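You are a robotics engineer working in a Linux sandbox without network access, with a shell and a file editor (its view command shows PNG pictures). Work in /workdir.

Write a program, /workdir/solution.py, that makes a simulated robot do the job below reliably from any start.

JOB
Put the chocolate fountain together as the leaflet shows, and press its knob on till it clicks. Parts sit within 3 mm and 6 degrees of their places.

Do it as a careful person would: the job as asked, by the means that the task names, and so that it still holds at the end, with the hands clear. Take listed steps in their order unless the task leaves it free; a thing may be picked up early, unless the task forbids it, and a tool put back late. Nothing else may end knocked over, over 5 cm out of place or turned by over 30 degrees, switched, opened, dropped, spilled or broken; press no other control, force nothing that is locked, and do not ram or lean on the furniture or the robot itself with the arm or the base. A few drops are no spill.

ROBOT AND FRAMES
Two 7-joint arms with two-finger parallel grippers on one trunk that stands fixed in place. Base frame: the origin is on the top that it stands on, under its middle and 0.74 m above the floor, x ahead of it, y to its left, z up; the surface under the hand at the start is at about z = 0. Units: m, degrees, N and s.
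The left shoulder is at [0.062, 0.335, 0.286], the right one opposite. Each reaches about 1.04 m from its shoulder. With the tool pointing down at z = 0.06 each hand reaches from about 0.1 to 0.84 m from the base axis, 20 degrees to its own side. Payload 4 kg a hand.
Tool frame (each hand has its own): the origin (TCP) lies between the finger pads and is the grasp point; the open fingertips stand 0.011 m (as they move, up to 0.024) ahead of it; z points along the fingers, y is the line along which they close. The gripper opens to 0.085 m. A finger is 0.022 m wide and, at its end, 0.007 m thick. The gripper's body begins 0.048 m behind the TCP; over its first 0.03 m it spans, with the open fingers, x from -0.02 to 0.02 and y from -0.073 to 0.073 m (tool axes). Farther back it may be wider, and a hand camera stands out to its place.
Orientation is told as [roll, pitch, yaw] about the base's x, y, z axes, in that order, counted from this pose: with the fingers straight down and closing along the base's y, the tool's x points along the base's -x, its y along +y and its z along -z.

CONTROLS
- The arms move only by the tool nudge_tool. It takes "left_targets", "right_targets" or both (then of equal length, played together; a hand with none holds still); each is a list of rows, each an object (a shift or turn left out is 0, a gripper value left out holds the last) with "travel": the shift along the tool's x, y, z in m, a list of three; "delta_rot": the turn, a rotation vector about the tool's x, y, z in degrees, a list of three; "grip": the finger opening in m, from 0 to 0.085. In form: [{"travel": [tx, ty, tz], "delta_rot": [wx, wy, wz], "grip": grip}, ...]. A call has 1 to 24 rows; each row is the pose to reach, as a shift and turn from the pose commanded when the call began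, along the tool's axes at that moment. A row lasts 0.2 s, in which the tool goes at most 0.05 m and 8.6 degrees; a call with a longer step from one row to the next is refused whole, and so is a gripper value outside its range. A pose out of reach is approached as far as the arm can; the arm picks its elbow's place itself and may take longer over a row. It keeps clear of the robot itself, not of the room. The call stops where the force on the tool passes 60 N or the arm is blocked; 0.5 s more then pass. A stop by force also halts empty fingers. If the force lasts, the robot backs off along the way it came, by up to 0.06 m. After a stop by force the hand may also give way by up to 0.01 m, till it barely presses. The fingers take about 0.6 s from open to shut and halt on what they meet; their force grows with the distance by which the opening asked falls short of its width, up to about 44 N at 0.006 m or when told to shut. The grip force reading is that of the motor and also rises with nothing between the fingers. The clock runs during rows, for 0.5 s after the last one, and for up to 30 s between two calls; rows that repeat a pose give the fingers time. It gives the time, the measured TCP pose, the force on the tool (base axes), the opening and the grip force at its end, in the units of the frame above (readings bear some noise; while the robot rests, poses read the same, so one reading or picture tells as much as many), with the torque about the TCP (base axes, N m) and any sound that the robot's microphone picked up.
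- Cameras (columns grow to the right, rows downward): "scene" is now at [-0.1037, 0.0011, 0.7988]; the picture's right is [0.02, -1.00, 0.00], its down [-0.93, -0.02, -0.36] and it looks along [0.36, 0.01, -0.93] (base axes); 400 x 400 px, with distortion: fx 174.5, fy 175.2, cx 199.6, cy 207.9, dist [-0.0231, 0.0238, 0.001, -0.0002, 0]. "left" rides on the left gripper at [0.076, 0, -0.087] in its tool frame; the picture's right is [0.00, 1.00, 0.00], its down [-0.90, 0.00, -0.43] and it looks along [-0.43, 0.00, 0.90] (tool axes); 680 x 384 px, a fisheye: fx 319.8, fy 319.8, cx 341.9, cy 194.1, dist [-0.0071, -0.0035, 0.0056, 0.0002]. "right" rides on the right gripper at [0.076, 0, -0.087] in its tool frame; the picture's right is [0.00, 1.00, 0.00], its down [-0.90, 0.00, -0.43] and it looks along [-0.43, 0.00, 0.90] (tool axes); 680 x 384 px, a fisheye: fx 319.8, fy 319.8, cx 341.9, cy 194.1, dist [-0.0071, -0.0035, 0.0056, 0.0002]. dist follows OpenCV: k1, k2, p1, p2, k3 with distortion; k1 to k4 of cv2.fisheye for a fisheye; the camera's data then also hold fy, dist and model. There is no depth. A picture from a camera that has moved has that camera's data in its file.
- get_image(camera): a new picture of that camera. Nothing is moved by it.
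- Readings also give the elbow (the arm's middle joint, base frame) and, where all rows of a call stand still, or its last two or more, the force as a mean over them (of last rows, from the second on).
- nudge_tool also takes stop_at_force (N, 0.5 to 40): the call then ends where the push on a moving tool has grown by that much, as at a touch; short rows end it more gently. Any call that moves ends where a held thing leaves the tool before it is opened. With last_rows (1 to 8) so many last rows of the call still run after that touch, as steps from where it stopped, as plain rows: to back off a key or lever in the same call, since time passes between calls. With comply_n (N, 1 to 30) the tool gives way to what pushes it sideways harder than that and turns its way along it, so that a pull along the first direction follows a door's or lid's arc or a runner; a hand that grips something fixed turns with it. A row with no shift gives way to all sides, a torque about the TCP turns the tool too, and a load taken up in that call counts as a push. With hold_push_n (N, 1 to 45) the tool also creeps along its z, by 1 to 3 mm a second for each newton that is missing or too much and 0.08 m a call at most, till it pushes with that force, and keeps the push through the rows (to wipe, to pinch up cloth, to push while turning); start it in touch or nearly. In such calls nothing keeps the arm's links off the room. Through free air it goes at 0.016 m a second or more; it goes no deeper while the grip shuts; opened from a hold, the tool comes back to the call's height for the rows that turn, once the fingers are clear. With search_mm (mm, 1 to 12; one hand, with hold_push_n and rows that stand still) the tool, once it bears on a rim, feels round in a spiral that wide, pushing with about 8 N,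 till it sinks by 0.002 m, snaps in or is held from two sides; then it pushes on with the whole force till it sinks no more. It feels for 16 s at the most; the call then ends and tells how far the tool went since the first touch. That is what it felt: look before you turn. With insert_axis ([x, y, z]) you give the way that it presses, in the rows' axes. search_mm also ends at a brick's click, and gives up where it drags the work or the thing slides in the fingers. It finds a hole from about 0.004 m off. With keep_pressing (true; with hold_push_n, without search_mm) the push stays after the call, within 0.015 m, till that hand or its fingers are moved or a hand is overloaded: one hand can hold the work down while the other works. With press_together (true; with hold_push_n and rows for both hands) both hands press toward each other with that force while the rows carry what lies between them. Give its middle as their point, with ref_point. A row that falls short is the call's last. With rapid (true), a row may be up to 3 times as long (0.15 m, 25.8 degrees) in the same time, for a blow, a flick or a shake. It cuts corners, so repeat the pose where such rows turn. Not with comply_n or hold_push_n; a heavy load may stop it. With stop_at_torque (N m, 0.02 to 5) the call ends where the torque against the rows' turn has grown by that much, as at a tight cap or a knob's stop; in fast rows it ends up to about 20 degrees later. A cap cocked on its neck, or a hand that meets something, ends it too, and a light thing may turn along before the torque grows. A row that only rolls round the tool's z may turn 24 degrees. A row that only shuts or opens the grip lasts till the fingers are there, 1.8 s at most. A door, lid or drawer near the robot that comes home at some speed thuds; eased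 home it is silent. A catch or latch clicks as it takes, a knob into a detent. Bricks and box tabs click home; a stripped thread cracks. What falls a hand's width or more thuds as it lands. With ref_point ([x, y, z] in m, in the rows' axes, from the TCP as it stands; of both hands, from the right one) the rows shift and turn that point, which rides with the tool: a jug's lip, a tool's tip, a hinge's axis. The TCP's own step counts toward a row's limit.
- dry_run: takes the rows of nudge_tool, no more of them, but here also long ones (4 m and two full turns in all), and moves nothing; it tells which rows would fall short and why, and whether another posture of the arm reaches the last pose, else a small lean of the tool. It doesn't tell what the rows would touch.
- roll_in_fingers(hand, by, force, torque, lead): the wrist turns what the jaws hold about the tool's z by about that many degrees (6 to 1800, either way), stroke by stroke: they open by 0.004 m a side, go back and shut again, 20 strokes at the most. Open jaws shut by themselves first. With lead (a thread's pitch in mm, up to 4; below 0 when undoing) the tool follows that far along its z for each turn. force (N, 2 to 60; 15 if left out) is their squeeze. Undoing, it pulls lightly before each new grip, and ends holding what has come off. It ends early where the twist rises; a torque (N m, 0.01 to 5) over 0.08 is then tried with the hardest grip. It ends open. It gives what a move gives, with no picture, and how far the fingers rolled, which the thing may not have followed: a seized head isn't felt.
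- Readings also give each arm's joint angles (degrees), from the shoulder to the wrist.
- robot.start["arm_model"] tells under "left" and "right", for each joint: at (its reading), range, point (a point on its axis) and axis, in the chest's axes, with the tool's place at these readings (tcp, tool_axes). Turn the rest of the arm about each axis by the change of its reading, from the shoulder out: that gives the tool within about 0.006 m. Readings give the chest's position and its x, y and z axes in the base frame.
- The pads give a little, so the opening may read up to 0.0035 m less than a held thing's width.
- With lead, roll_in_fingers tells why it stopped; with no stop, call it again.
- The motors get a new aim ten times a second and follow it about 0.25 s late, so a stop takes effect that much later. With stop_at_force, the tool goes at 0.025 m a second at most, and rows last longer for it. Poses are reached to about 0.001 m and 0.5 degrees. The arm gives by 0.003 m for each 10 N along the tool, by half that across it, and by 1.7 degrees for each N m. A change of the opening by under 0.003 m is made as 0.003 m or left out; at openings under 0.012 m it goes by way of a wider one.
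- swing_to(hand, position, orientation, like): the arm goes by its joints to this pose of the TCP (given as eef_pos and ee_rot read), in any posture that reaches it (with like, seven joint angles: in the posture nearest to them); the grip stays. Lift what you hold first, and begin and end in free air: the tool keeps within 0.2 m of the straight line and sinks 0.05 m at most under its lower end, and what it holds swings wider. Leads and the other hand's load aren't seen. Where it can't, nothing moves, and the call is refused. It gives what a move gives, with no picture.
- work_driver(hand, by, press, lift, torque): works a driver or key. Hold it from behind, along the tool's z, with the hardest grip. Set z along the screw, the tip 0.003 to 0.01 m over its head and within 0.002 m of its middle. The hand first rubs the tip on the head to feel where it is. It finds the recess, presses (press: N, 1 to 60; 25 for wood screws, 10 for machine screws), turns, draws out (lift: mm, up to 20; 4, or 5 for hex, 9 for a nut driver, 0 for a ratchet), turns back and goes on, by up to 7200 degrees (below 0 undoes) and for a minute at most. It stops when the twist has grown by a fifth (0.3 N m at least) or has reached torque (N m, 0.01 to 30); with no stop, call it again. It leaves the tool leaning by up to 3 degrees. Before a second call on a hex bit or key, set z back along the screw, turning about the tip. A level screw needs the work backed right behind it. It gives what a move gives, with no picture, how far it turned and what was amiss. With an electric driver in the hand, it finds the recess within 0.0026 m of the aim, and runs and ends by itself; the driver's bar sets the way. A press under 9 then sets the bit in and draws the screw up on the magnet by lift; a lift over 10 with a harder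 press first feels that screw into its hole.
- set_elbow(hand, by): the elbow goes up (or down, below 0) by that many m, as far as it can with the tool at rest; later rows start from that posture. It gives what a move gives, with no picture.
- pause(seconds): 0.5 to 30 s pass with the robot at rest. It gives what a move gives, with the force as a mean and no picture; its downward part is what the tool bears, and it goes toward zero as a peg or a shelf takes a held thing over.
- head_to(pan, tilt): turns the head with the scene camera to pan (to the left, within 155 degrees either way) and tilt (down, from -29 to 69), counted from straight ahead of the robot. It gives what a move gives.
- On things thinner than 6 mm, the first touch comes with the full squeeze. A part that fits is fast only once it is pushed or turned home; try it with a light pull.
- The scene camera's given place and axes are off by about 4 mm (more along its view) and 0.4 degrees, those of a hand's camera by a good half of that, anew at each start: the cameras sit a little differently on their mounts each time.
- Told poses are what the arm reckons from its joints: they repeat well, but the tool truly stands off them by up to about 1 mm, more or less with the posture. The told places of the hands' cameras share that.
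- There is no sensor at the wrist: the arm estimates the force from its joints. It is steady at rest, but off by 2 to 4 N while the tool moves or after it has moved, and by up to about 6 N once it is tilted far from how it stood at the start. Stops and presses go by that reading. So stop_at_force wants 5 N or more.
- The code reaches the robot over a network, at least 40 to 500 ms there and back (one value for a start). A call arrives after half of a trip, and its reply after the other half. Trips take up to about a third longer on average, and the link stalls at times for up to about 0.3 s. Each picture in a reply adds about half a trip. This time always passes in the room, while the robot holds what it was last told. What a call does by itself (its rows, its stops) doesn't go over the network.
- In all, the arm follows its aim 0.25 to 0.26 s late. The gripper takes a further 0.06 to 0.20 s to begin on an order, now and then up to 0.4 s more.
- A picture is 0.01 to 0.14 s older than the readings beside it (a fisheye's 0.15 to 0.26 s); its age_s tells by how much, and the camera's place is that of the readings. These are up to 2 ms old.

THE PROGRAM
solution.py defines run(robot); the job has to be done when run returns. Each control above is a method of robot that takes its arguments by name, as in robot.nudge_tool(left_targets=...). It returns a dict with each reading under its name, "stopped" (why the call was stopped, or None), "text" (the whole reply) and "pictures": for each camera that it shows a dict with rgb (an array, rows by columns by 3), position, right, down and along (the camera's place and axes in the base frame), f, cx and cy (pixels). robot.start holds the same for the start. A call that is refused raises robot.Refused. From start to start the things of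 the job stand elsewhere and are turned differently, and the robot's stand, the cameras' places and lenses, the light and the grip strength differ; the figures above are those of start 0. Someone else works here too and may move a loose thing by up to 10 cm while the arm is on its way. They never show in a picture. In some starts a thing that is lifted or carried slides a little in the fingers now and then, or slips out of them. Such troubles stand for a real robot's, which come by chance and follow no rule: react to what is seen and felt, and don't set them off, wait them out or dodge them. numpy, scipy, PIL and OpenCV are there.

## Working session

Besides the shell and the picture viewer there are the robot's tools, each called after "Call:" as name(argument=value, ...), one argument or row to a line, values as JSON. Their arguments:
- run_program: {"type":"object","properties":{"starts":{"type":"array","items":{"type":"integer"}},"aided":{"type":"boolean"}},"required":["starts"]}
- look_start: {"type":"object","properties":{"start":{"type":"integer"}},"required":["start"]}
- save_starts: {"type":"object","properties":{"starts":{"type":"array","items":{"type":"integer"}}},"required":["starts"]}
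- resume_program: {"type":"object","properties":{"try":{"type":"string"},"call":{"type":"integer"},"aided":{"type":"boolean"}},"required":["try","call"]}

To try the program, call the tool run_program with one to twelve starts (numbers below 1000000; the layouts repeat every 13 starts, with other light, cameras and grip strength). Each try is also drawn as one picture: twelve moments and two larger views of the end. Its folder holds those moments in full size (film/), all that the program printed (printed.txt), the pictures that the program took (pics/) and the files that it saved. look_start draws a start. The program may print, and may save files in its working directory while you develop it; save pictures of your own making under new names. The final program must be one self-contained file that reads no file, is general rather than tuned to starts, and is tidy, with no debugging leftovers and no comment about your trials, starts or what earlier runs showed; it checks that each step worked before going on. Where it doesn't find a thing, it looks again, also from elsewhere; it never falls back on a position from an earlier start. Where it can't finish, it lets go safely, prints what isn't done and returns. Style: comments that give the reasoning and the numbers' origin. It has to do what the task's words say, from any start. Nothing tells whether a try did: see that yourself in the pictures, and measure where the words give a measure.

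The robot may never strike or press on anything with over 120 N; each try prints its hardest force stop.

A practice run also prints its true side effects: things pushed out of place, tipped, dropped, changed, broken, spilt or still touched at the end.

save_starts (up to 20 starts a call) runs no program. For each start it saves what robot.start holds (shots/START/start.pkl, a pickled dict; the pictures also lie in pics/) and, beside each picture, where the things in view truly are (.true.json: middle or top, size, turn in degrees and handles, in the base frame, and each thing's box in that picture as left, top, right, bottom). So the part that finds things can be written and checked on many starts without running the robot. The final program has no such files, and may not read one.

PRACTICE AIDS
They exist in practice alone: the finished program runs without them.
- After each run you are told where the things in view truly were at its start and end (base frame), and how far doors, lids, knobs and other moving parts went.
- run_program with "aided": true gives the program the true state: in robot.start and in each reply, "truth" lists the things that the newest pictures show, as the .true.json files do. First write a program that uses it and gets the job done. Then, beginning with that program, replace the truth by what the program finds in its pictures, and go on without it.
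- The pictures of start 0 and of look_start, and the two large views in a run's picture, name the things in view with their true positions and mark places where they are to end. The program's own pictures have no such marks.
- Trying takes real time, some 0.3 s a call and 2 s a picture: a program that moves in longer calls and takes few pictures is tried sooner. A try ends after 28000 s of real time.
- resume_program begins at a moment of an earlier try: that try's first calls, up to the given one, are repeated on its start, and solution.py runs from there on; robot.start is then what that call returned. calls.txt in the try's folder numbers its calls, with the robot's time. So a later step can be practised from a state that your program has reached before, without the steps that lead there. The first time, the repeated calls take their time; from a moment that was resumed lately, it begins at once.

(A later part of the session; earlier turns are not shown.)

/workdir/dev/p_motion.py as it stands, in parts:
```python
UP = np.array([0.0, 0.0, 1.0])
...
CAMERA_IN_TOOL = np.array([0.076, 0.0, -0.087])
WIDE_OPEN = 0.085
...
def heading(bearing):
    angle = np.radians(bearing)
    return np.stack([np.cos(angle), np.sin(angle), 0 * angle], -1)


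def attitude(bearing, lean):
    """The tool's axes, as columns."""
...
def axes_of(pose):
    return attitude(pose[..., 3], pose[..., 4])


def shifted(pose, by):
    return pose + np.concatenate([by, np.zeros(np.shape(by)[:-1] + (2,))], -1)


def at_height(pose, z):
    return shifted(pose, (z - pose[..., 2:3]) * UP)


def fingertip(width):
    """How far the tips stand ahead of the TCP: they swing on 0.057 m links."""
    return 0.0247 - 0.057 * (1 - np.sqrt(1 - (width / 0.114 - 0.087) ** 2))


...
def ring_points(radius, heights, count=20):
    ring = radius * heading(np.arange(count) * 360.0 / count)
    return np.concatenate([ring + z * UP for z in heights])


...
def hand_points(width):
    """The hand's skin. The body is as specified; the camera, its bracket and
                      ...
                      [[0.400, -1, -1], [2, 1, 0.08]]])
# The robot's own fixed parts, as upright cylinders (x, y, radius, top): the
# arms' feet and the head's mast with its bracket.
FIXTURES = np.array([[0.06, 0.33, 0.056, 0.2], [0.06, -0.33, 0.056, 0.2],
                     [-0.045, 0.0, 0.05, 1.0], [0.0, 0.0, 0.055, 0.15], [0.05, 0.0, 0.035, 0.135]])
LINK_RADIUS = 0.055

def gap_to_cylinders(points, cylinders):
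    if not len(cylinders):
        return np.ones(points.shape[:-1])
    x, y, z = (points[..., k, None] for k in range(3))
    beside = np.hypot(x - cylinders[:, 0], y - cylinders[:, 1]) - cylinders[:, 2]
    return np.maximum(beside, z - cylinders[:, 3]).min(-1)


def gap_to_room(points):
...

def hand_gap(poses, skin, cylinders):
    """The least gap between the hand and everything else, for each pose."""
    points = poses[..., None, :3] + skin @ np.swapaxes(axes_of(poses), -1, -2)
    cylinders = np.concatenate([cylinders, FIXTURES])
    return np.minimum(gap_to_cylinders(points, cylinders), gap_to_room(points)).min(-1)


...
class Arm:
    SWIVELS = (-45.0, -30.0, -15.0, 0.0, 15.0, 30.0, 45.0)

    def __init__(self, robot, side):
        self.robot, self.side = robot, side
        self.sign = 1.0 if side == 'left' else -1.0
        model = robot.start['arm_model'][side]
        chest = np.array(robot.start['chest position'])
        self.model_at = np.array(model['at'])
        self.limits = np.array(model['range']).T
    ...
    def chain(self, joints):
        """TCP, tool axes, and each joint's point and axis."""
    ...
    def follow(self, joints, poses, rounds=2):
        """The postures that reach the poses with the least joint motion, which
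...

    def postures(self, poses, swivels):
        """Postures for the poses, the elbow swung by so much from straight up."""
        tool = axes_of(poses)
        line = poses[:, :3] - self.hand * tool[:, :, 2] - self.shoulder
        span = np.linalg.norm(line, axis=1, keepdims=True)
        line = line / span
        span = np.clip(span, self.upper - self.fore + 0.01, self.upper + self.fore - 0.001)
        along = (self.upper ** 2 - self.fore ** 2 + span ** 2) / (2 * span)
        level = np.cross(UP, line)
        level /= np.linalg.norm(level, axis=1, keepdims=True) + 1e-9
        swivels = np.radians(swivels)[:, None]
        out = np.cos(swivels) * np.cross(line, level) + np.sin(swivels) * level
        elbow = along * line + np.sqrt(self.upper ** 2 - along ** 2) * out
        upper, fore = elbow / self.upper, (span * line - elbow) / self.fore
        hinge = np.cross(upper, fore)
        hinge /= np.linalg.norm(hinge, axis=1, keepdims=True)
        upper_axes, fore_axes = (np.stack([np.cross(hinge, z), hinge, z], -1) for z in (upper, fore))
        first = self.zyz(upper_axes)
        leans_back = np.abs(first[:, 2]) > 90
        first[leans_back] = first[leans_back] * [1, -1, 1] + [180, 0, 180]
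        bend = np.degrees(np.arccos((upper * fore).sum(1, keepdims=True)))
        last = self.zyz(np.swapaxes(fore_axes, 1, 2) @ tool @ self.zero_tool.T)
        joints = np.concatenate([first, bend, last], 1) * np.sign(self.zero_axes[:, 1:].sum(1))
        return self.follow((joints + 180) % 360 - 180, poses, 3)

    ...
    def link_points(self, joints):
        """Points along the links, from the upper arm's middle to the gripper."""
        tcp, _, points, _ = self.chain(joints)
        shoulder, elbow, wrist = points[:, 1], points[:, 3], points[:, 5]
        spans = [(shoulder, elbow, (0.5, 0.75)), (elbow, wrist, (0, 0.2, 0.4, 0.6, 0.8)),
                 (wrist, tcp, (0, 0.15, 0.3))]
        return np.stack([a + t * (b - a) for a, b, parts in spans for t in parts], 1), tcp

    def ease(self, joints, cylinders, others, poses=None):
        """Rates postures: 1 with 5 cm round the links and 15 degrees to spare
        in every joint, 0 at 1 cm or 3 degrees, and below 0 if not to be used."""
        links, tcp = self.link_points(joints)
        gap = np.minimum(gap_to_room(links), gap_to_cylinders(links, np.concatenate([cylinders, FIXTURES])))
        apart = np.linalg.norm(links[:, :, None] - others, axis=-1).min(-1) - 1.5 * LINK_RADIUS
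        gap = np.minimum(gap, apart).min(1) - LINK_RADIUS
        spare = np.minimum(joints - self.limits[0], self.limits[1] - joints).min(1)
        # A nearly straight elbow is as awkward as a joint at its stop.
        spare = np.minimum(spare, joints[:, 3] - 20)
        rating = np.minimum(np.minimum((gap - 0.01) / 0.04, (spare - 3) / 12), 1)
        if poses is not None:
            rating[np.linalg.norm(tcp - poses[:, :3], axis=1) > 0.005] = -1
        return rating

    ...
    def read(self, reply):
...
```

View /workdir/pics/s.png

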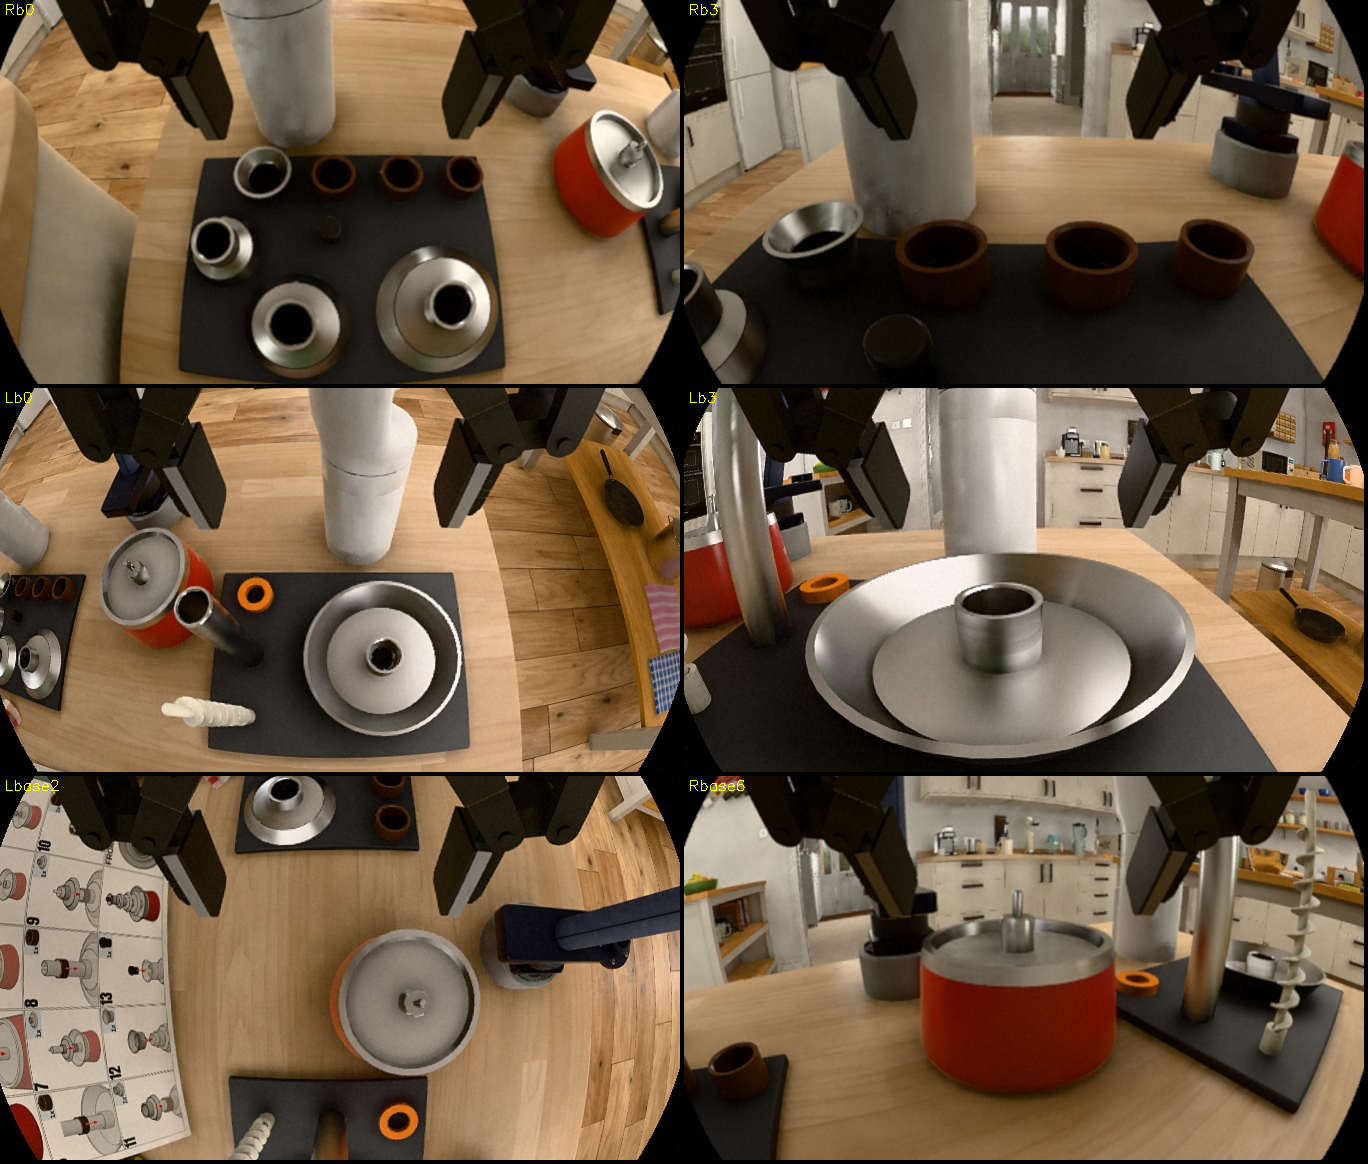

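```bash
cd /workdir; cat > dev/p_parts.py <<'EOF'


# ---------------------------------------------------------------------------
# The parts. All are bodies of revolution and go on the way up that they stand.
# Sizes are in mm, heights over the part's own foot, read off close pictures.
# ---------------------------------------------------------------------------

@dataclass(eq=False)
class Part:
    name: str
    body: list              # upright cylinders (radius, top) that enclose it
    edges: list             # circles (radius, height) that show as edges
    seat: float = 0.0       # its foot's height over the base's when it is on
    width: float = 0.0      # its width where it is gripped
    low: float = 0.0        # how far down the fingers may reach on it
    leans: tuple = ()       # leans of the hand that suit it, the best first
    at: np.ndarray = None   # where its foot is (m), once it has been found

    def __post_init__(self):
        self.body, self.edges = np.array(self.body) / 1000, np.array(self.edges) / 1000
        self.seat, self.width, self.low = self.seat / 1000, self.width / 1000, self.low / 1000
        self.radius, self.height = self.body.max(0)
        self.opening = max(self.width + 0.016, 0.04)

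    def cylinders(self):
        return np.array([[*self.at[:2], radius, self.at[2] + top] for radius, top in self.body])

    def grasp(self, foot, bearing, lean):
        """The hand's pose when it holds the part with its foot there. The axis
        crosses the pads 11.5 mm behind their tips, and the pads' lower corners
        (11 mm off their middle line) come down to `low`."""
        bearing, lean = np.broadcast_arrays(bearing, float(lean))
        angle = np.radians(np.abs(lean))[..., None]
        crossing = foot + (self.low + 0.011 * np.sin(angle) + 0.0115 * np.cos(angle)) * UP
        tcp = crossing - (fingertip(self.width) - 0.0115) * attitude(bearing, lean)[..., 2]
        return np.concatenate([tcp, bearing[..., None], lean[..., None]], -1)


def fountain_parts():
    """The base, then what goes on it in the leaflet's order."""
    def spacer(seat, leans):
        return Part('spacer', [(20.5, 22)], [(20.5, 22), (17.0, 22)], seat, 41, 3, leans)

    def tier(name, radius, seat, leans):
        return Part(name, [(radius, 15), (20.5, 36)],
                    [(radius, 0), (0.6 * radius + 9, 13), (20.5, 36), (16.4, 35.5)], seat, 41, 20, leans)

    # To take a ring far down the column, the hand has to lean so far that its
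    # camera passes beside the column.
    steep, mild = (-56, -60), (-40, -30, -50, -56)
    return [
        Part('base', [(76, 80), (12, 112)], [(66, 80), (60, 80), (68.5, 70), (11.3, 94.5)]),
        Part('seal', [(22, 10)], [(22, 10), (12.4, 10)], 70, 44, 1.5, (-25, -35, -15, 0)),
        Part('basin', [(88, 32)], [(88, 29), (85, 31), (65, 4), (21, 32), (16.8, 30.7)], 80, 42, 8, (-35, -25, -15, 0)),
        Part('auger', [(11, 190)], [(4, 190)], 94, 8, 167, (0, -15, -30)),
        Part('column', [(16, 170)], [(16, 170), (13.3, 170)], 94, 32, 145, (0, -15, -30)),
        spacer(112, steep), tier('large tier', 60, 120, steep),
        spacer(156, (-50, -56)), tier('middle tier', 48, 164, mild),
        spacer(200, mild), tier('small tier', 36, 208, mild),
        Part('crown', [(28.5, 28)], [(28.2, 28), (25.3, 28), (16, 15)], 244, 56.4, 12, mild),
        Part('knob', [(11, 24)], [(11, 21), (9, 24)], 276, 22, 6, (-25, -15, -35, 0))]
EOF
cat > dev/p_plan.py <<'EOF'


# ---------------------------------------------------------------------------
# Planning: which hand takes a part, from which side, and in which posture
# ---------------------------------------------------------------------------

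@dataclass
class Route:
    """One way to bring a part to the fountain."""
    arm: Arm
    joints: np.ndarray      # the posture to begin in
    poses: np.ndarray       # as `waypoints` gives them
    merit: float


def between(poses, length=0.03, turn=6.0):
    """Fills in straight legs between the poses along the first axis."""
    path = [poses[:1]]
    for start, goal in zip(poses[:-1], poses[1:]):
        way = goal - start
        count = max(np.linalg.norm(way[..., :3], axis=-1).max() / length, np.abs(way[..., 3:]).max() / turn)
        path.append(np.linspace(start, goal, 1 + int(np.ceil(count)))[1:])
    return np.concatenate(path)


class Planner:
    BEARINGS = np.arange(0.0, 360.0, 10.0)

    def __init__(self, arms, parts):
        self.arms, self.parts = arms, parts
        self.stack = parts[:1]

    def loose(self):
        return [part for part in self.parts if part not in self.stack]

    def cylinders(self, without=None):
        found = [part.cylinders() for part in self.parts if part.at is not None and part is not without]
        return np.concatenate(found + [np.zeros((0, 4))])

    def other(self, arm):
        return self.arms[arm is self.arms[0]]

    def waypoints(self, part, lean, take, put):
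        """For bearings at which to take the part and to put it on: the entry,
        the look at the part, the grasp, the lift, the way's end, the look at the
        fountain, the pose over it and the seat."""
        base = self.stack[0].at
        clear = max(other.at[2] + other.height for other in self.loose()) + 0.03
        over = max(other.at[2] + other.height for other in self.stack) + 0.02
        pick = part.grasp(part.at, take, lean)
        seat = part.grasp(base + part.seat * UP, put, lean)
        hold = pick[..., 2:3] - part.at[2]
        # From 9 cm back along the fingers the part shows in the picture's middle.
        look = shifted(pick, -0.09 * axes_of(pick)[..., 2])
        entry = at_height(look, np.maximum(look[..., 2:3], clear + 0.05))
        hover = at_height(seat, over + hold)
        # From here the camera sees the fountain's top past the part's far edge.
        gate = shifted(hover, -(part.radius + 0.035) * heading(put))
        lift = at_height(pick, clear + hold)
        return np.stack([entry, look, pick, lift, at_height(gate, max(clear, over) + hold), gate, hover, seat])

    def routes(self, arm, part, lean, others):
        """All routes with one hand and lean that the hand and the arm have room for."""
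        things = self.cylinders(without=part)
        skin = hand_points(part.opening)
        poses = self.waypoints(part, lean, self.BEARINGS, self.BEARINGS)
        gaps, usable = [], []
        for legs in (poses[:3], poses[4:]):
            gaps.append(np.min([hand_gap(pose, skin, things) for pose in between(legs[1:], 0.05)], 0))
            reach = np.linalg.norm(legs[..., :3] - arm.hand * axes_of(legs)[..., 2] - arm.shoulder, axis=-1)
            usable.append(np.flatnonzero((gaps[-1] > 0.003) & (reach.min(0) > 0.25) & (reach.max(0) < 0.72)))
        take, put, swivel = (a.ravel() for a in np.meshgrid(*usable, Arm.SWIVELS))
        turn = (self.BEARINGS[put] - self.BEARINGS[take] + 180) % 360 - 180
        take, put, swivel, turn = (a[np.abs(turn) <= 110] for a in (take, put, swivel, turn))
        if not len(take):
            return []
        poses = self.waypoints(part, lean, self.BEARINGS[take], self.BEARINGS[take] + turn)
        first = arm.postures(poses[0], swivel)
        joints, ease, alive = first.copy(), np.ones(len(take)), np.arange(len(take))
        for pose in between(poses, 0.04, 8.0):
            joints[alive] = arm.follow(joints[alive], pose[alive])
            ease[alive] = np.minimum(ease[alive], arm.ease(joints[alive], things, others, pose[alive]))
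            alive = np.flatnonzero(ease > 0)
            if not len(alive):
                return []
        # Room counts most (up to 12 mm round the hand), then the better lean,
        # then little turning with the part and little swinging before.
        merit = (np.sqrt(ease.clip(0)) + np.minimum(gaps[0][take], 0.012) / 0.012 + np.minimum(gaps[1][put], 0.012) / 0.012
                 - 0.15 * part.leans.index(lean) - np.abs(turn) / 600 - np.abs(first - arm.joints).max(1) / 600)
        return [Route(arm, first[k], poses[:, k], merit[k]) for k in alive]

    def carry_is_clear(self, route, part):
        """Whether the hand and the part in it pass everything on the way across."""
        pick = route.poses[2]
        load = (ring_points(part.radius, [0.0]) + part.at - pick[:3]) @ axes_of(pick)
        skin = np.concatenate([hand_points(part.width), load])
        return hand_gap(between(route.poses[3:7]), skin, self.cylinders(without=part)).min() > 0.012

    def swing_is_clear(self, arm, start, goal):
        """A swing turns all joints evenly; the hand gets 2 cm of room on it."""
        path = np.linspace(start, goal, 2 + int(np.abs(goal - start).max() / 4))
        things = self.cylinders()
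        tcp, tool, _, _ = arm.chain(path)
        points = tcp[:, None] + hand_points(WIDE_OPEN)[::4] @ np.swapaxes(tool, 1, 2)
        gap = np.minimum(gap_to_cylinders(points, np.concatenate([things, FIXTURES])), gap_to_room(points))
        return (gap.min() > 0.02 and points[..., 2].min() > 0.06
                and arm.ease(path[1:], things, self.other(arm).outline()).min() > 0)
EOF
python3 - <<'EOF'
import re
s=open('/workdir/dev/p_motion.py').read()
s=s.replace('''    def ease(self, joints, cylinders, others, poses=None):''','''    def outline(self):
        """Points along the links and the hand, as the arm stands."""
        links, tcp = self.link_points(self.joints[None])
        return np.concatenate([links[0], tcp, tcp + CAMERA_IN_TOOL @ self.axes.T])

    def ease(self, joints, cylinders, others, poses=None):''')
open('/workdir/dev/p_motion.py','w').write(s)
EOF
cat > dev/t3.py <<'EOF'
import pickle,time,sys
exec(''.join(open('dev/p_%s.py'%k).read() for k in ('head','motion','parts','plan')))
np.set_printoptions(suppress=True,linewidth=200,precision=3)
class R: start=pickle.load(open('shots/0/start.pkl','rb'))
arms=[Arm(R,'left'),Arm(R,'right')]; parts=fountain_parts()
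base=(float(sys.argv[1]),float(sys.argv[2])) if len(sys.argv)>2 else (.2,.01)
XY=[base,(.155,.197),(.235,.352),(.305,.197),(.23,.197),(.155,-.153),(.283,-.188),(.155,-.219),(.295,-.318),(.155,-.285),(.227,-.39),(.155,-.353),(.21,-.288)]
for p,xy in zip(parts,XY): p.at=np.array([*xy,0.01 if p.name!='base' else 0])
pl=Planner(arms,parts)
for p in parts[1:]:
  for arm in arms:
    for lean in p.leans:
        t=time.time(); rs=sorted(pl.routes(arm,p,lean,np.array([[5,5,5.]])),key=lambda r:-r.merit)
        ok=[r for r in rs[:40] if pl.carry_is_clear(r,p)][:1]
        if rs: print(p.name,arm.side,lean,len(rs),'%.1fs'%(time.time()-t),*[(round(float(r.merit),2),r.poses[2][3],r.poses[-1][3],r.joints.round()) for r in ok])
  p.at=parts[0].at+p.seat*UP; pl.stack.append(p)
EOF
python3 dev/t3.py | sed 's/np.float64//g; s/array//g'
```

```text
basin left -35 18 1.4s
basin left -25 40 2.3s (1.68, (230.0), (120.0), ([-28.,   6.,   0., 111.,  -9.,  86., 161.]))
basin right -25 61 2.8s (2.04, (140.0), (130.0), ([ 66.,  53.,  17.,  34., -38.,  91.,  82.]))
basin right -15 447 3.0s (2.3, (120.0), (120.0), ([ 79.,  51.,  35.,  38., -40.,  89.,  61.]))
auger left 0 2098 3.1s (2.96, (220.0), (220.0), ([ 29.,  -2.,   1., 112.,   0.,  70., 112.]))
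auger left -15 1948 2.6s (2.8, (260.0), (260.0), ([  7.,  -4.,   1., 115., -16.,  70., 100.]))
auger left -30 355 1.7s (2.6, (260.0), (260.0), ([-14.,   2.,   1., 118., -28.,  75., 125.]))
auger right -15 1678 2.0s (2.7, (100.0), (100.0), ([ 74.,  28.,  27.,  77., -25.,  69.,  56.]))
auger right -30 617 1.7s (2.57, (90.0), (90.0), ([ 81.,  19.,  39., 100., -44.,  50.,  68.]))
column left 0 3221 3.6s (2.74, (240.0), (240.0), ([-13., -13., -40., 122.,  -9.,  68.,  98.]))
column left -15 841 2.4s (2.75, (200.0), (230.0), ([ 20.,   1.,   1., 116., -10.,  75., 144.]))
column left -30 217 1.4s (2.45, (230.0), (230.0), ([ -4.,   6.,   1., 118., -21.,  79., 143.]))
column right 0 3161 3.7s (2.76, (150.0), (150.0), ([72., 35., -0., 64.,  0., 81., 78.]))
column right -15 1563 3.5s
column right -30 660 2.5s
large tier right -56 5 0.6s (1.79, (120.0), (120.0), ([-35.,  47., -21., 111., -23.,  69., 152.]))
spacer left -50 28 1.1s
spacer right -50 15 0.9s (1.59, (210.0), (120.0), ([ 22.,  46., -21., 104.,   4.,  82., 163.]))
spacer right -56 6 0.6s
middle tier left -40 145 1.6s
middle tier left -50 39 1.4s
middle tier left -56 16 1.1s
middle tier right -40 72 1.4s (2.18, (130.0), (110.0), ([-41.,  41., -23., 105.,  -5.,  72., 151.]))
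spacer left -40 48 1.3s
spacer right -40 4 0.6s (1.43, (220.0), (120.0), ([ 17.,  35., -26., 120.,  13.,  69., 167.]))
small tier left -40 249 1.7s
small tier left -30 410 1.6s
small tier left -50 58 1.5s
small tier left -56 28 1.1s
small tier right -40 49 1.5s (2.35, (170.0), (110.0), ([-42.,  47., -43., 106.,  22.,  81., 155.]))
small tier right -30 99 1.5s (2.22, (160.0), (120.0), ([-54.,  39., -50., 115.,  22.,  71., 150.]))
small tier right -50 23 0.9s (1.88, (170.0), (110.0), ([-37.,  54., -38.,  96.,  20.,  91., 157.]))
small tier right -56 14 0.7s (1.1, (180.0), (120.0), ([-28.,  57., -36.,  92.,  21.,  98., 160.]))
crown left -40 104 1.6s
crown left -50 37 1.4s
crown right -40 100 1.5s (2.53, (160.0), (120.0), ([-37.,  36., -26., 122.,   9.,  66., 163.]))
crown right -30 31 1.1s (1.15, (170.0), (140.0), ([-58.,  46., -71., 130.,  32.,  69., 132.]))
crown right -50 52 1.5s (2.29, (170.0), (110.0), ([-38.,  50., -41., 113.,  18.,  79., 152.]))
crown right -56 34 1.1s (1.83, (180.0), (120.0), ([-28.,  54., -38., 108.,  19.,  85., 154.]))
knob left -25 1103 1.8s
knob left -15 1805 1.8s (2.52, (170.0), (170.0), ([ 72.,  63.,  16.,  36., -27.,  91., 128.]))
knob left -35 459 1.5s
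knob left 0 2903 2.4s (2.19, (130.0), (130.0), ([ 63.,  58., -35.,  54.,  30.,  76., 138.]))
knob right -25 428 1.4s (2.24, (190.0), (140.0), ([-12.,  27., -33., 124.,  12.,  58., 161.]))
knob right -35 172 1.6s (2.19, (160.0), (120.0), ([-25.,  35., -26., 118.,   3.,  63., 157.]))
```

```bash
cd /workdir; cat > dev/t4.py <<'EOF'
import pickle,time,sys
exec(''.join(open('dev/p_%s.py'%k).read() for k in ('head','motion','parts','plan')))
np.set_printoptions(suppress=True,linewidth=250,precision=3)
class R: start=pickle.load(open('shots/0/start.pkl','rb'))
arms=[Arm(R,'left'),Arm(R,'right')]; parts=fountain_parts()
base=(.2,.01)
XY=[base,(.155,.197),(.235,.352),(.305,.197),(.23,.197),(.155,-.153),(.283,-.188),(.155,-.219),(.295,-.318),(.155,-.285),(.227,-.39),(.155,-.353),(.21,-.288)]
for p,xy in zip(parts,XY): p.at=np.array([*xy,0.01 if p.name!='base' else 0])
pl=Planner(arms,parts)
idx=int(sys.argv[1]); arm=arms[int(sys.argv[2])]; lean=float(sys.argv[3])
for p in parts[1:idx]: p.at=parts[0].at+p.seat*UP; pl.stack.append(p)
part=parts[idx]; things=pl.cylinders(without=part); skin=hand_points(part.opening)
poses=pl.waypoints(part,lean,pl.BEARINGS,pl.BEARINGS)
print('b: gaps(mm) per waypoint | reach | best ease per waypoint | j7, j5')
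for k,b in enumerate(pl.BEARINGS):
    P=poses[:,k]; g=hand_gap(P,skin,things); reach=np.linalg.norm(P[:,:3]-arm.hand*axes_of(P)[...,2]-arm.shoulder,axis=-1)
    E=[];J=[]
    for sw in (-75,-60,-45,-30,-15,0,15,30,45,60,75):
        q=arm.postures(P,np.full(len(P),float(sw))); E.append(arm.ease(q,things,np.array([[5,5,5.]]),P)); J.append(q)
    E=np.array(E); J=np.array(J)
    if (g[:3].min()>0 and reach[:3].min()>.2) or (g[4:].min()>0 and reach[4:].min()>.2):
        print('%3d'%b,(g*1000).round().astype(int),(reach*1000).round().astype(int),E.max(0).round(1),J[5,[2,7],6].round(),J[5,[2,7],4].round(),J[5,[2,7],5].round())
EOF
python3 dev/t4.py 1 0 -25; python3 dev/t4.py 5 1 -56
```

```text
b: gaps(mm) per waypoint | reach | best ease per waypoint | j7, j5
 30 [69 38  8 55 44 29 24 -6] [359 257 209 325 491 449 422 404] [ 0.2  0.  -0.7  1.   0.   0.   0.6  0.6] [ 163. -140.] [70. 31.] [21. 48.]
 40 [67 48 14 54 57 29 24 -6] [373 276 227 337 514 474 441 424] [-0.1 -0.1 -0.4  0.8  0.6  0.5  1.   1. ] [ 173. -144.] [54. 26.] [22. 52.]
 50 [67 46 21 54 67 34 24 -6] [386 294 244 348 535 497 458 442] [-0.1 -0.1 -0.2  0.8  0.8  1.   1.   0.8] [-180. -148.] [43. 22.] [24. 56.]
 60 [73 45 20 54 84 34 24 -6] [398 310 259 359 554 517 474 457] [0.2 0.2 0.  1.  1.  0.7 1.  1. ] [-177. -153.] [34. 18.] [26. 59.]
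 70 [78 44 10 54 92 41 24 -6] [409 323 272 368 570 534 487 471] [0.8 0.7 0.2 1.  1.  1.  1.  1. ] [-175. -157.] [26. 15.] [29. 62.]
 80 [78 35  0 54 99 41 24 -6] [418 335 282 376 582 547 497 482] [1.  1.  0.4 1.  1.  1.  1.  1. ] [-175. -162.] [20. 11.] [30. 64.]
b: gaps(mm) per waypoint | reach | best ease per waypoint | j7, j5
  0 [ 25  25   6  31 -44 -44  -2  -2] [306 307 262 250 446 446 426 368] [ 0.6  0.6 -0.  -0.2 -2.6 -2.6 -2.4 -2.4] [ 157. -162.] [62. 61.] [43. 63.]
 10 [ 29  29   2  32 -48 -48   0   0] [270 271 229 216 402 402 389 324] [ 0.2  0.2 -0.5 -0.7 -2.1 -2.1 -2.  -2. ] [ 143. -167.] [74. 71.] [41. 59.]
 30 [-23 -23  -1   8  22  22  25   5] [201 202 164 144 316 316 316 232] [-0.8 -0.8 -1.4 -1.8  0.1  0.1 -0.  -0.4] [100. 175.] [107. 100.] [42. 57.]
100 [-5 -5 -2 22 43 43 25  5] [217 219 180 162 293 293 297 206] [-0.5 -0.4 -1.1 -1.4  0.6  0.6  0.7 -0.7] [-116. -169.] [ -95. -109.] [39. 59.]
110 [21 21  2 28 43 43 25  5] [252 254 213 198 333 333 330 251] [ 0.1  0.1 -0.6 -0.8  1.   1.   1.  -0. ] [-137. -179.] [-78. -91.] [40. 56.]
120 [42 31  3 42 43 43 25  5] [288 289 246 233 376 376 367 297] [ 0.6  0.6 -0.1 -0.3  1.   1.   1.   0.7] [-152.  171.] [-65. -77.] [42. 58.]
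130 [60 27  0 44 43 43 25  5] [324 325 278 267 420 420 404 343] [1.  1.  0.4 0.2 0.4 0.4 0.9 1. ] [-163.  165.] [-55. -65.] [46. 61.]
140 [60 25  0 40 43 43 25  5] [358 359 309 299 464 464 442 386] [1.  0.9 0.9 0.7 0.2 0.2 0.4 1. ] [-171.  160.] [-46. -56.] [49. 66.]
150 [60 27 -8 30 43 43 25  5] [390 391 338 329 506 506 478 428] [ 0.2 -0.   0.7  1.   0.2  0.2  0.2  0.7] [-177.  157.] [-40. -49.] [53. 72.]
160 [60 29 -8 22 43 43 25  5] [420 421 365 357 545 545 513 466] [-0.4 -0.8  0.2  0.9  0.2  0.2  0.2  0.3] [180. 155.] [-34. -42.] [57. 77.]
170 [44 29 -8 14 43 43 25  5] [448 448 390 382 582 582 546 502] [-0.8 -1.2 -0.   0.6  0.2  0.2 -0.2 -0. ] [177. 155.] [-29. -37.] [61. 83.]
180 [30 22 -8  3 43 43 25  5] [472 473 412 404 615 615 575 533] [-0.9 -1.3 -0.1  0.6  0.2  0.2  0.2 -0.1] [176. 156.] [-24. -32.] [65. 89.]
190 [13  4 -8 -4 43 43 25  5] [494 494 431 424 645 645 601 562] [-0.8 -1.2 -0.   0.6 -0.1 -0.1  0.2 -0. ] [175. 157.] [-20. -28.] [68. 94.]
200 [  7 -15 -23  -6  43  43  25   5] [511 512 447 440 670 670 624 586] [-0.4 -0.8  0.2  0.9 -0.8 -0.8  0.   0.3] [175. 160.] [-16. -23.] [ 70. 100.]
210 [  2 -27 -38  -4  43  43  25   5] [526 526 460 453 691 691 642 605] [ 0.2 -0.3 -0.4  1.  -1.5 -1.5 -0.6  0.7] [176. 163.] [-12. -19.] [ 73. 104.]
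220 [ -2 -30 -41 -13  43  43  25   5] [536 537 469 463 707 707 657 621] [ 0.9  0.5 -0.5  0.7 -2.1 -2.1 -1.1  0.7] [177. 167.] [ -8. -14.] [ 74. 108.]
230 [-13 -31 -42 -16  43  43  25   5] [543 544 475 469 719 719 667 631] [ 1.   0.7 -0.5 -0.1 -2.6 -2.6 -1.5  0.4] [178. 171.] [-4. -9.] [ 75. 110.]
240 [-15 -31 -61 -16  43  43  25   5] [546 547 478 472 725 725 673 638] [ 0.7  0.7 -0.8 -0.8 -3.  -3.  -1.8  0.2] [180. 176.] [-1. -4.] [ 76. 112.]
250 [-14 -31 -62 -16  43  43  25   5] [545 546 477 471 727 727 674 639] [ 0.4  0.4 -1.4 -1.4 -3.1 -3.1 -1.9  0.1] [-179. -179.] [3. 1.] [ 76. 112.]
260 [-13 -31 -62 -16  43  43  25   5] [540 541 473 466 723 723 671 636] [ 0.4  0.4 -1.4 -1.4 -2.9 -2.9 -1.7  0.2] [-177. -173.] [7. 7.] [ 75. 111.]
270 [-13 -31 -59 -16  43  43  25   5] [532 532 465 458 715 715 663 628] [ 0.7  0.5 -0.7 -0.7 -2.4 -2.4 -1.4  0.5] [-176. -169.] [11. 12.] [ 73. 109.]
280 [-15 -30 -40 -16  43  43  25   5] [519 520 454 447 701 701 651 615] [ 0.6  0.5 -0.5 -0.  -1.8 -1.8 -1.   0.5] [-175. -164.] [14. 16.] [ 71. 106.]
290 [-12 -30 -41 -12  43  43  25   5] [503 504 439 432 683 683 635 598] [ 0.7 -0.1 -1.1  0.2 -1.4 -1.4 -0.6  0.5] [-175. -161.] [18. 21.] [ 69. 102.]
300 [-21 -31 -37  -4  43  43  25   5] [483 484 422 415 660 660 615 576] [-0.3 -0.3 -1.5 -0.5 -1.  -1.  -0.4  0.4] [-175. -158.] [22. 25.] [66. 97.]
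310 [-37 -50 -34  -6  43  43  25   5] [460 461 401 394 633 633 591 550] [-1.4 -1.4 -1.5 -1.4 -0.6 -0.6 -0.5  0.5] [-176. -156.] [27. 30.] [62. 92.]
320 [-45 -50 -35  -3  43  43  25   5] [434 435 378 370 602 602 563 521] [-2.5 -2.5 -2.4 -2.4 -0.2 -0.2 -0.3  0.2] [-178. -155.] [32. 35.] [58. 86.]
330 [-48 -48 -24   4  28  28  25   5] [406 406 352 343 567 567 533 487] [-2.  -2.  -2.  -2.  -0.  -0.  -0.4 -0. ] [ 179. -155.] [37. 40.] [55. 80.]
340 [-16 -25  -2  14   1   1  19   5] [374 375 324 314 529 529 499 451] [-0.9 -0.9 -1.  -1.  -0.5 -0.5 -1.  -0.5] [ 174. -156.] [44. 45.] [51. 74.]
```

```bash
cd /workdir; python3 - <<'EOF'
s=open('dev/p_motion.py').read()
s=s.replace('''# The robot's own fixed parts, as upright cylinders (x, y, radius, top): the
# arms' feet and the head's mast with its bracket.
FIXTURES = np.array([[0.06, 0.33, 0.056, 0.2], [0.06, -0.33, 0.056, 0.2],
                     [-0.045, 0.0, 0.05, 1.0], [0.0, 0.0, 0.055, 0.15], [0.05, 0.0, 0.035, 0.135]])''',
'''# The robot's own fixed parts, as upright tubes (x, y, outer radius, top, inner
# radius): the arms' feet and the head's mast with its bracket.
FIXTURES = np.array([[0.06, 0.33, 0.056, 0.2, 0], [0.06, -0.33, 0.056, 0.2, 0], [-0.045, 0, 0.05, 1.0, 0],
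                     [0, 0, 0.055, 0.15, 0], [0.05, 0, 0.035, 0.135, 0]])''')
s=s.replace('''def gap_to_cylinders(points, cylinders):
    if not len(cylinders):
        return np.ones(points.shape[:-1])
    x, y, z = (points[..., k, None] for k in range(3))
    beside = np.hypot(x - cylinders[:, 0], y - cylinders[:, 1]) - cylinders[:, 2]
    return np.maximum(beside, z - cylinders[:, 3]).min(-1)
''','''def gap_to_tubes(points, tubes):
    x, y, z = (points[..., k, None] for k in range(3))
    off_axis = np.hypot(x - tubes[:, 0], y - tubes[:, 1])
    return np.maximum(np.maximum(off_axis - tubes[:, 2], tubes[:, 4] - off_axis), z - tubes[:, 3]).min(-1)
''')
s=s.replace('''def hand_gap(poses, skin, cylinders):
    """The least gap between the hand and everything else, for each pose."""
    points = poses[..., None, :3] + skin @ np.swapaxes(axes_of(poses), -1, -2)
    cylinders = np.concatenate([cylinders, FIXTURES])
    return np.minimum(gap_to_cylinders(points, cylinders), gap_to_room(points)).min(-1)
''','''def gap_to_all(points, tubes):
    return np.minimum(gap_to_tubes(points, np.concatenate([tubes, FIXTURES])), gap_to_room(points))


def hand_gap(poses, skin, tubes):
    """The least gap between the hand and everything else, for each pose."""
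    return gap_to_all(poses[..., None, :3] + skin @ np.swapaxes(axes_of(poses), -1, -2), tubes).min(-1)
''')
s=s.replace("def ease(self, joints, cylinders, others","def ease(self, joints, tubes, others")
s=s.replace("gap = np.minimum(gap_to_room(links), gap_to_cylinders(links, np.concatenate([cylinders, FIXTURES])))\n        apart","apart")
s=s.replace("gap = np.minimum(gap, apart).min(1) - LINK_RADIUS","gap = np.minimum(gap_to_all(links, tubes), apart).min(1) - LINK_RADIUS")
s=s.replace('''    def postures(self, poses, swivels):
        """Postures for the poses, the elbow swung by so much from straight up."""''','''    def postures(self, poses, swivels, flips):
        """Postures for the poses: the elbow swung by so much from straight up,
        and the wrist bent the usual way or, with a flip, the other way."""''')
s=s.replace('''        joints = np.concatenate([first, bend, last], 1)''','''        last[flips] = last[flips] * [1, -1, 1] + [180, 0, 180]
        joints = np.concatenate([first, bend, last], 1)''')
s=s.replace("SWIVELS = (-45.0, -30.0, -15.0, 0.0, 15.0, 30.0, 45.0)","SWIVELS = (-40.0, -20.0, 0.0, 20.0, 40.0)")
open('dev/p_motion.py','w').write(s)
s=open('dev/p_parts.py').read()
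s=s.replace("# upright cylinders (radius, top) that enclose it","# upright tubes (outer radius, top, inner radius) that enclose it")
s=s.replace("self.radius, self.height = self.body.max(0)","self.radius, self.height, _ = self.body.max(0)")
s=s.replace('''    def cylinders(self):
        return np.array([[*self.at[:2], radius, self.at[2] + top] for radius, top in self.body])''','''    def tubes(self):
        return np.array([[*self.at[:2], outer, self.at[2] + top, inner] for outer, top, inner in self.body])''')
s=s.replace("[(20.5, 22)], [(20.5, 22), (17.0, 22)], seat, 41, 3,","[(20.5, 22, 0)], [(20.5, 22), (17.0, 22)], seat, 41, 7,")
s=s.replace("[(radius, 15), (20.5, 36)]","[(radius, 15, 0), (20.5, 36, 0)]")
s=s.replace("[(76, 80), (12, 112)]","[(76, 67, 0), (70, 80, 57), (12, 112, 0)]")
s=s.replace("'seal', [(22, 10)]","'seal', [(22, 10, 0)]").replace("[(88, 32)]","[(88, 32, 64), (64, 4, 0), (21, 32, 0)]").replace("[(11, 190)]","[(11, 190, 0)]").replace("'column', [(16, 170)]","'column', [(16, 170, 0)]").replace("[(28.5, 28)]","[(28.5, 28, 0)]").replace("[(11, 24)]","[(11, 24, 0)]")
open('dev/p_parts.py','w').write(s)
s=open('dev/p_plan.py').read()
s=s.replace("cylinders(","tubes(").replace("np.zeros((0, 4))","np.zeros((0, 5))")
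s=s.replace("gap = np.minimum(gap_to_tubes(points, np.concatenate([things, FIXTURES])), gap_to_room(points))\n        return (gap.min() > 0.02","return (gap_to_all(points, things).min() > 0.02")
s=s.replace("take, put, swivel = (a.ravel() for a in np.meshgrid(*usable, Arm.SWIVELS))","take, put, swivel, flip = (a.ravel() for a in np.meshgrid(*usable, Arm.SWIVELS, (False, True)))")
s=s.replace("take, put, swivel, turn = (a[np.abs(turn) <= 110] for a in (take, put, swivel, turn))","take, put, swivel, flip, turn = (a[np.abs(turn) <= 110] for a in (take, put, swivel, flip, turn))")
s=s.replace("arm.postures(poses[0], swivel)","arm.postures(poses[0], swivel, flip)")
open('dev/p_plan.py','w').write(s)
s=open('dev/t4.py').read()
s=s.replace("cylinders","tubes").replace("""    for sw in (-75,-60,-45,-30,-15,0,15,30,45,60,75):
        q=arm.postures(P,np.full(len(P),float(sw)));""","""    for sw,fl in [(a,b) for b in (False,True) for a in (-40,-20,0,20,40)]:
        q=arm.postures(P,np.full(len(P),float(sw)),np.full(len(P),fl));""").replace("J[5,","J[2,")
open('dev/t4.py','w').write(s)
s=open('dev/t3.py').read()
s=s.replace("    for lean in p.leans:","    for lean in p.leans[:3]:").replace("if rs: print","if ok: print")
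open('dev/t3.py','w').write(s)
EOF
python3 dev/t3.py | sed 's/np.float64//g; s/array//g'
```

```text
seal left -25 21 1.6s (1.6, (70.0), (70.0), ([  16.,   17.,  -82.,  113., -159.,  -90.,    5.]))
seal left -35 39 2.2s (1.67, (70.0), (130.0), ([ 34.,  34., -80., 108.,  26., 103., 164.]))
seal right -25 65 2.2s (1.88, (70.0), (110.0), ([ 41.,  20., -57., 103.,  37.,  47., -44.]))
seal right -35 9 0.8s (1.44, (70.0), (110.0), ([ 29.,  18., -72., 116.,  56.,  38., -65.]))
seal right -15 255 1.9s (1.91, (40.0), (-40.0), ([  51.,   37.,  -67.,   84., -131.,  -78.,   99.]))
basin left -25 71 1.9s (1.91, (140.0), (130.0), ([ -43.,   18.,  -74.,  110., -160.,  -91.,    2.]))
basin right -25 60 2.3s (2.04, (140.0), (130.0), ([ 62.,  53.,  -0.,  34., -24.,  88.,  78.]))
basin right -15 430 2.9s (2.3, (120.0), (120.0), ([ 76.,  50.,  24.,  38., -31.,  87.,  58.]))
auger left 0 2421 4.9s (2.96, (220.0), (220.0), ([ 29.,  -2.,   1., 112.,   0.,  70., 112.]))
auger left -15 2041 3.6s (2.8, (260.0), (260.0), ([  7.,  -4.,   1., 115., -16.,  70., 100.]))
auger left -30 433 2.0s (2.6, (260.0), (260.0), ([-14.,   2.,   1., 118., -28.,  75., 125.]))
auger right -15 1632 2.5s (2.7, (100.0), (100.0), ([ 79.,  29.,  35.,  77., -30.,  71.,  59.]))
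auger right -30 612 2.6s (2.57, (90.0), (90.0), ([ 88.,  21.,  49., 101., -48.,  53.,  72.]))
column left 0 2501 4.9s (2.68, (220.0), (220.0), ([ 39., -10.,   1., 123.,   0.,  67., 102.]))
column left -15 790 3.3s (2.75, (200.0), (230.0), ([ 20.,   1.,   1., 116., -10.,  75., 144.]))
column left -30 279 2.4s (2.45, (230.0), (230.0), ([ -4.,   6.,   1., 118., -21.,  79., 143.]))
column right 0 3137 4.2s (2.76, (150.0), (150.0), ([72., 35., -0., 64.,  0., 81., 78.]))
spacer right -56 16 1.3s (1.33, (140.0), (120.0), ([-27.,  46., -28., 123., -16.,  61., 152.]))
large tier right -56 6 1.0s (1.79, (120.0), (120.0), ([-40.,  48., -27., 111., -19.,  67., 147.]))
spacer right -50 22 1.6s (1.71, (210.0), (120.0), ([ 55.,  46.,  28., 105., 164., -85.,  14.]))
spacer right -56 26 1.6s (1.45, (140.0), (120.0), ([-37.,  46., -28., 121.,  -8.,  67., 153.]))
middle tier right -40 106 2.1s (2.17, (130.0), (110.0), ([-45.,  43., -30., 105.,  -1.,  71., 147.]))
spacer right -40 6 0.8s (1.49, (230.0), (120.0), ([ 19.,  37., -34., 121.,  18.,  70., 163.]))
spacer right -50 5 0.9s (1.07, (230.0), (120.0), ([ 24.,  45., -29., 112.,  16.,  80., 164.]))
small tier right -40 47 1.9s (2.17, (170.0), (110.0), ([-34.,  42., -30., 106.,  16.,  78., 164.]))
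small tier right -30 125 2.0s (2.23, (160.0), (110.0), ([-46.,  34., -37., 115.,  15.,  68., 160.]))
small tier right -50 20 1.1s (1.87, (170.0), (110.0), ([-42.,  58., -49.,  96.,  25.,  94., 149.]))
crown right -40 107 1.9s (2.53, (160.0), (120.0), ([-42.,  38., -33., 122.,  13.,  67., 158.]))
crown right -30 22 1.0s (1.14, (170.0), (140.0), ([-57.,  43., -66., 130.,  29.,  66., 136.]))
crown right -50 39 1.5s (2.27, (160.0), (110.0), ([-38.,  46., -28., 113.,  11.,  76., 160.]))
knob left -15 1870 2.7s (2.52, (170.0), (170.0), ([ 68.,  63.,  -0.,  36., -13.,  89., 123.]))
knob right -25 542 2.7s (2.24, (190.0), (140.0), ([-18.,  30., -41., 124.,  16.,  59., 155.]))
knob right -35 233 2.7s (2.18, (160.0), (120.0), ([-30.,  37., -34., 118.,   7.,  63., 151.]))
```

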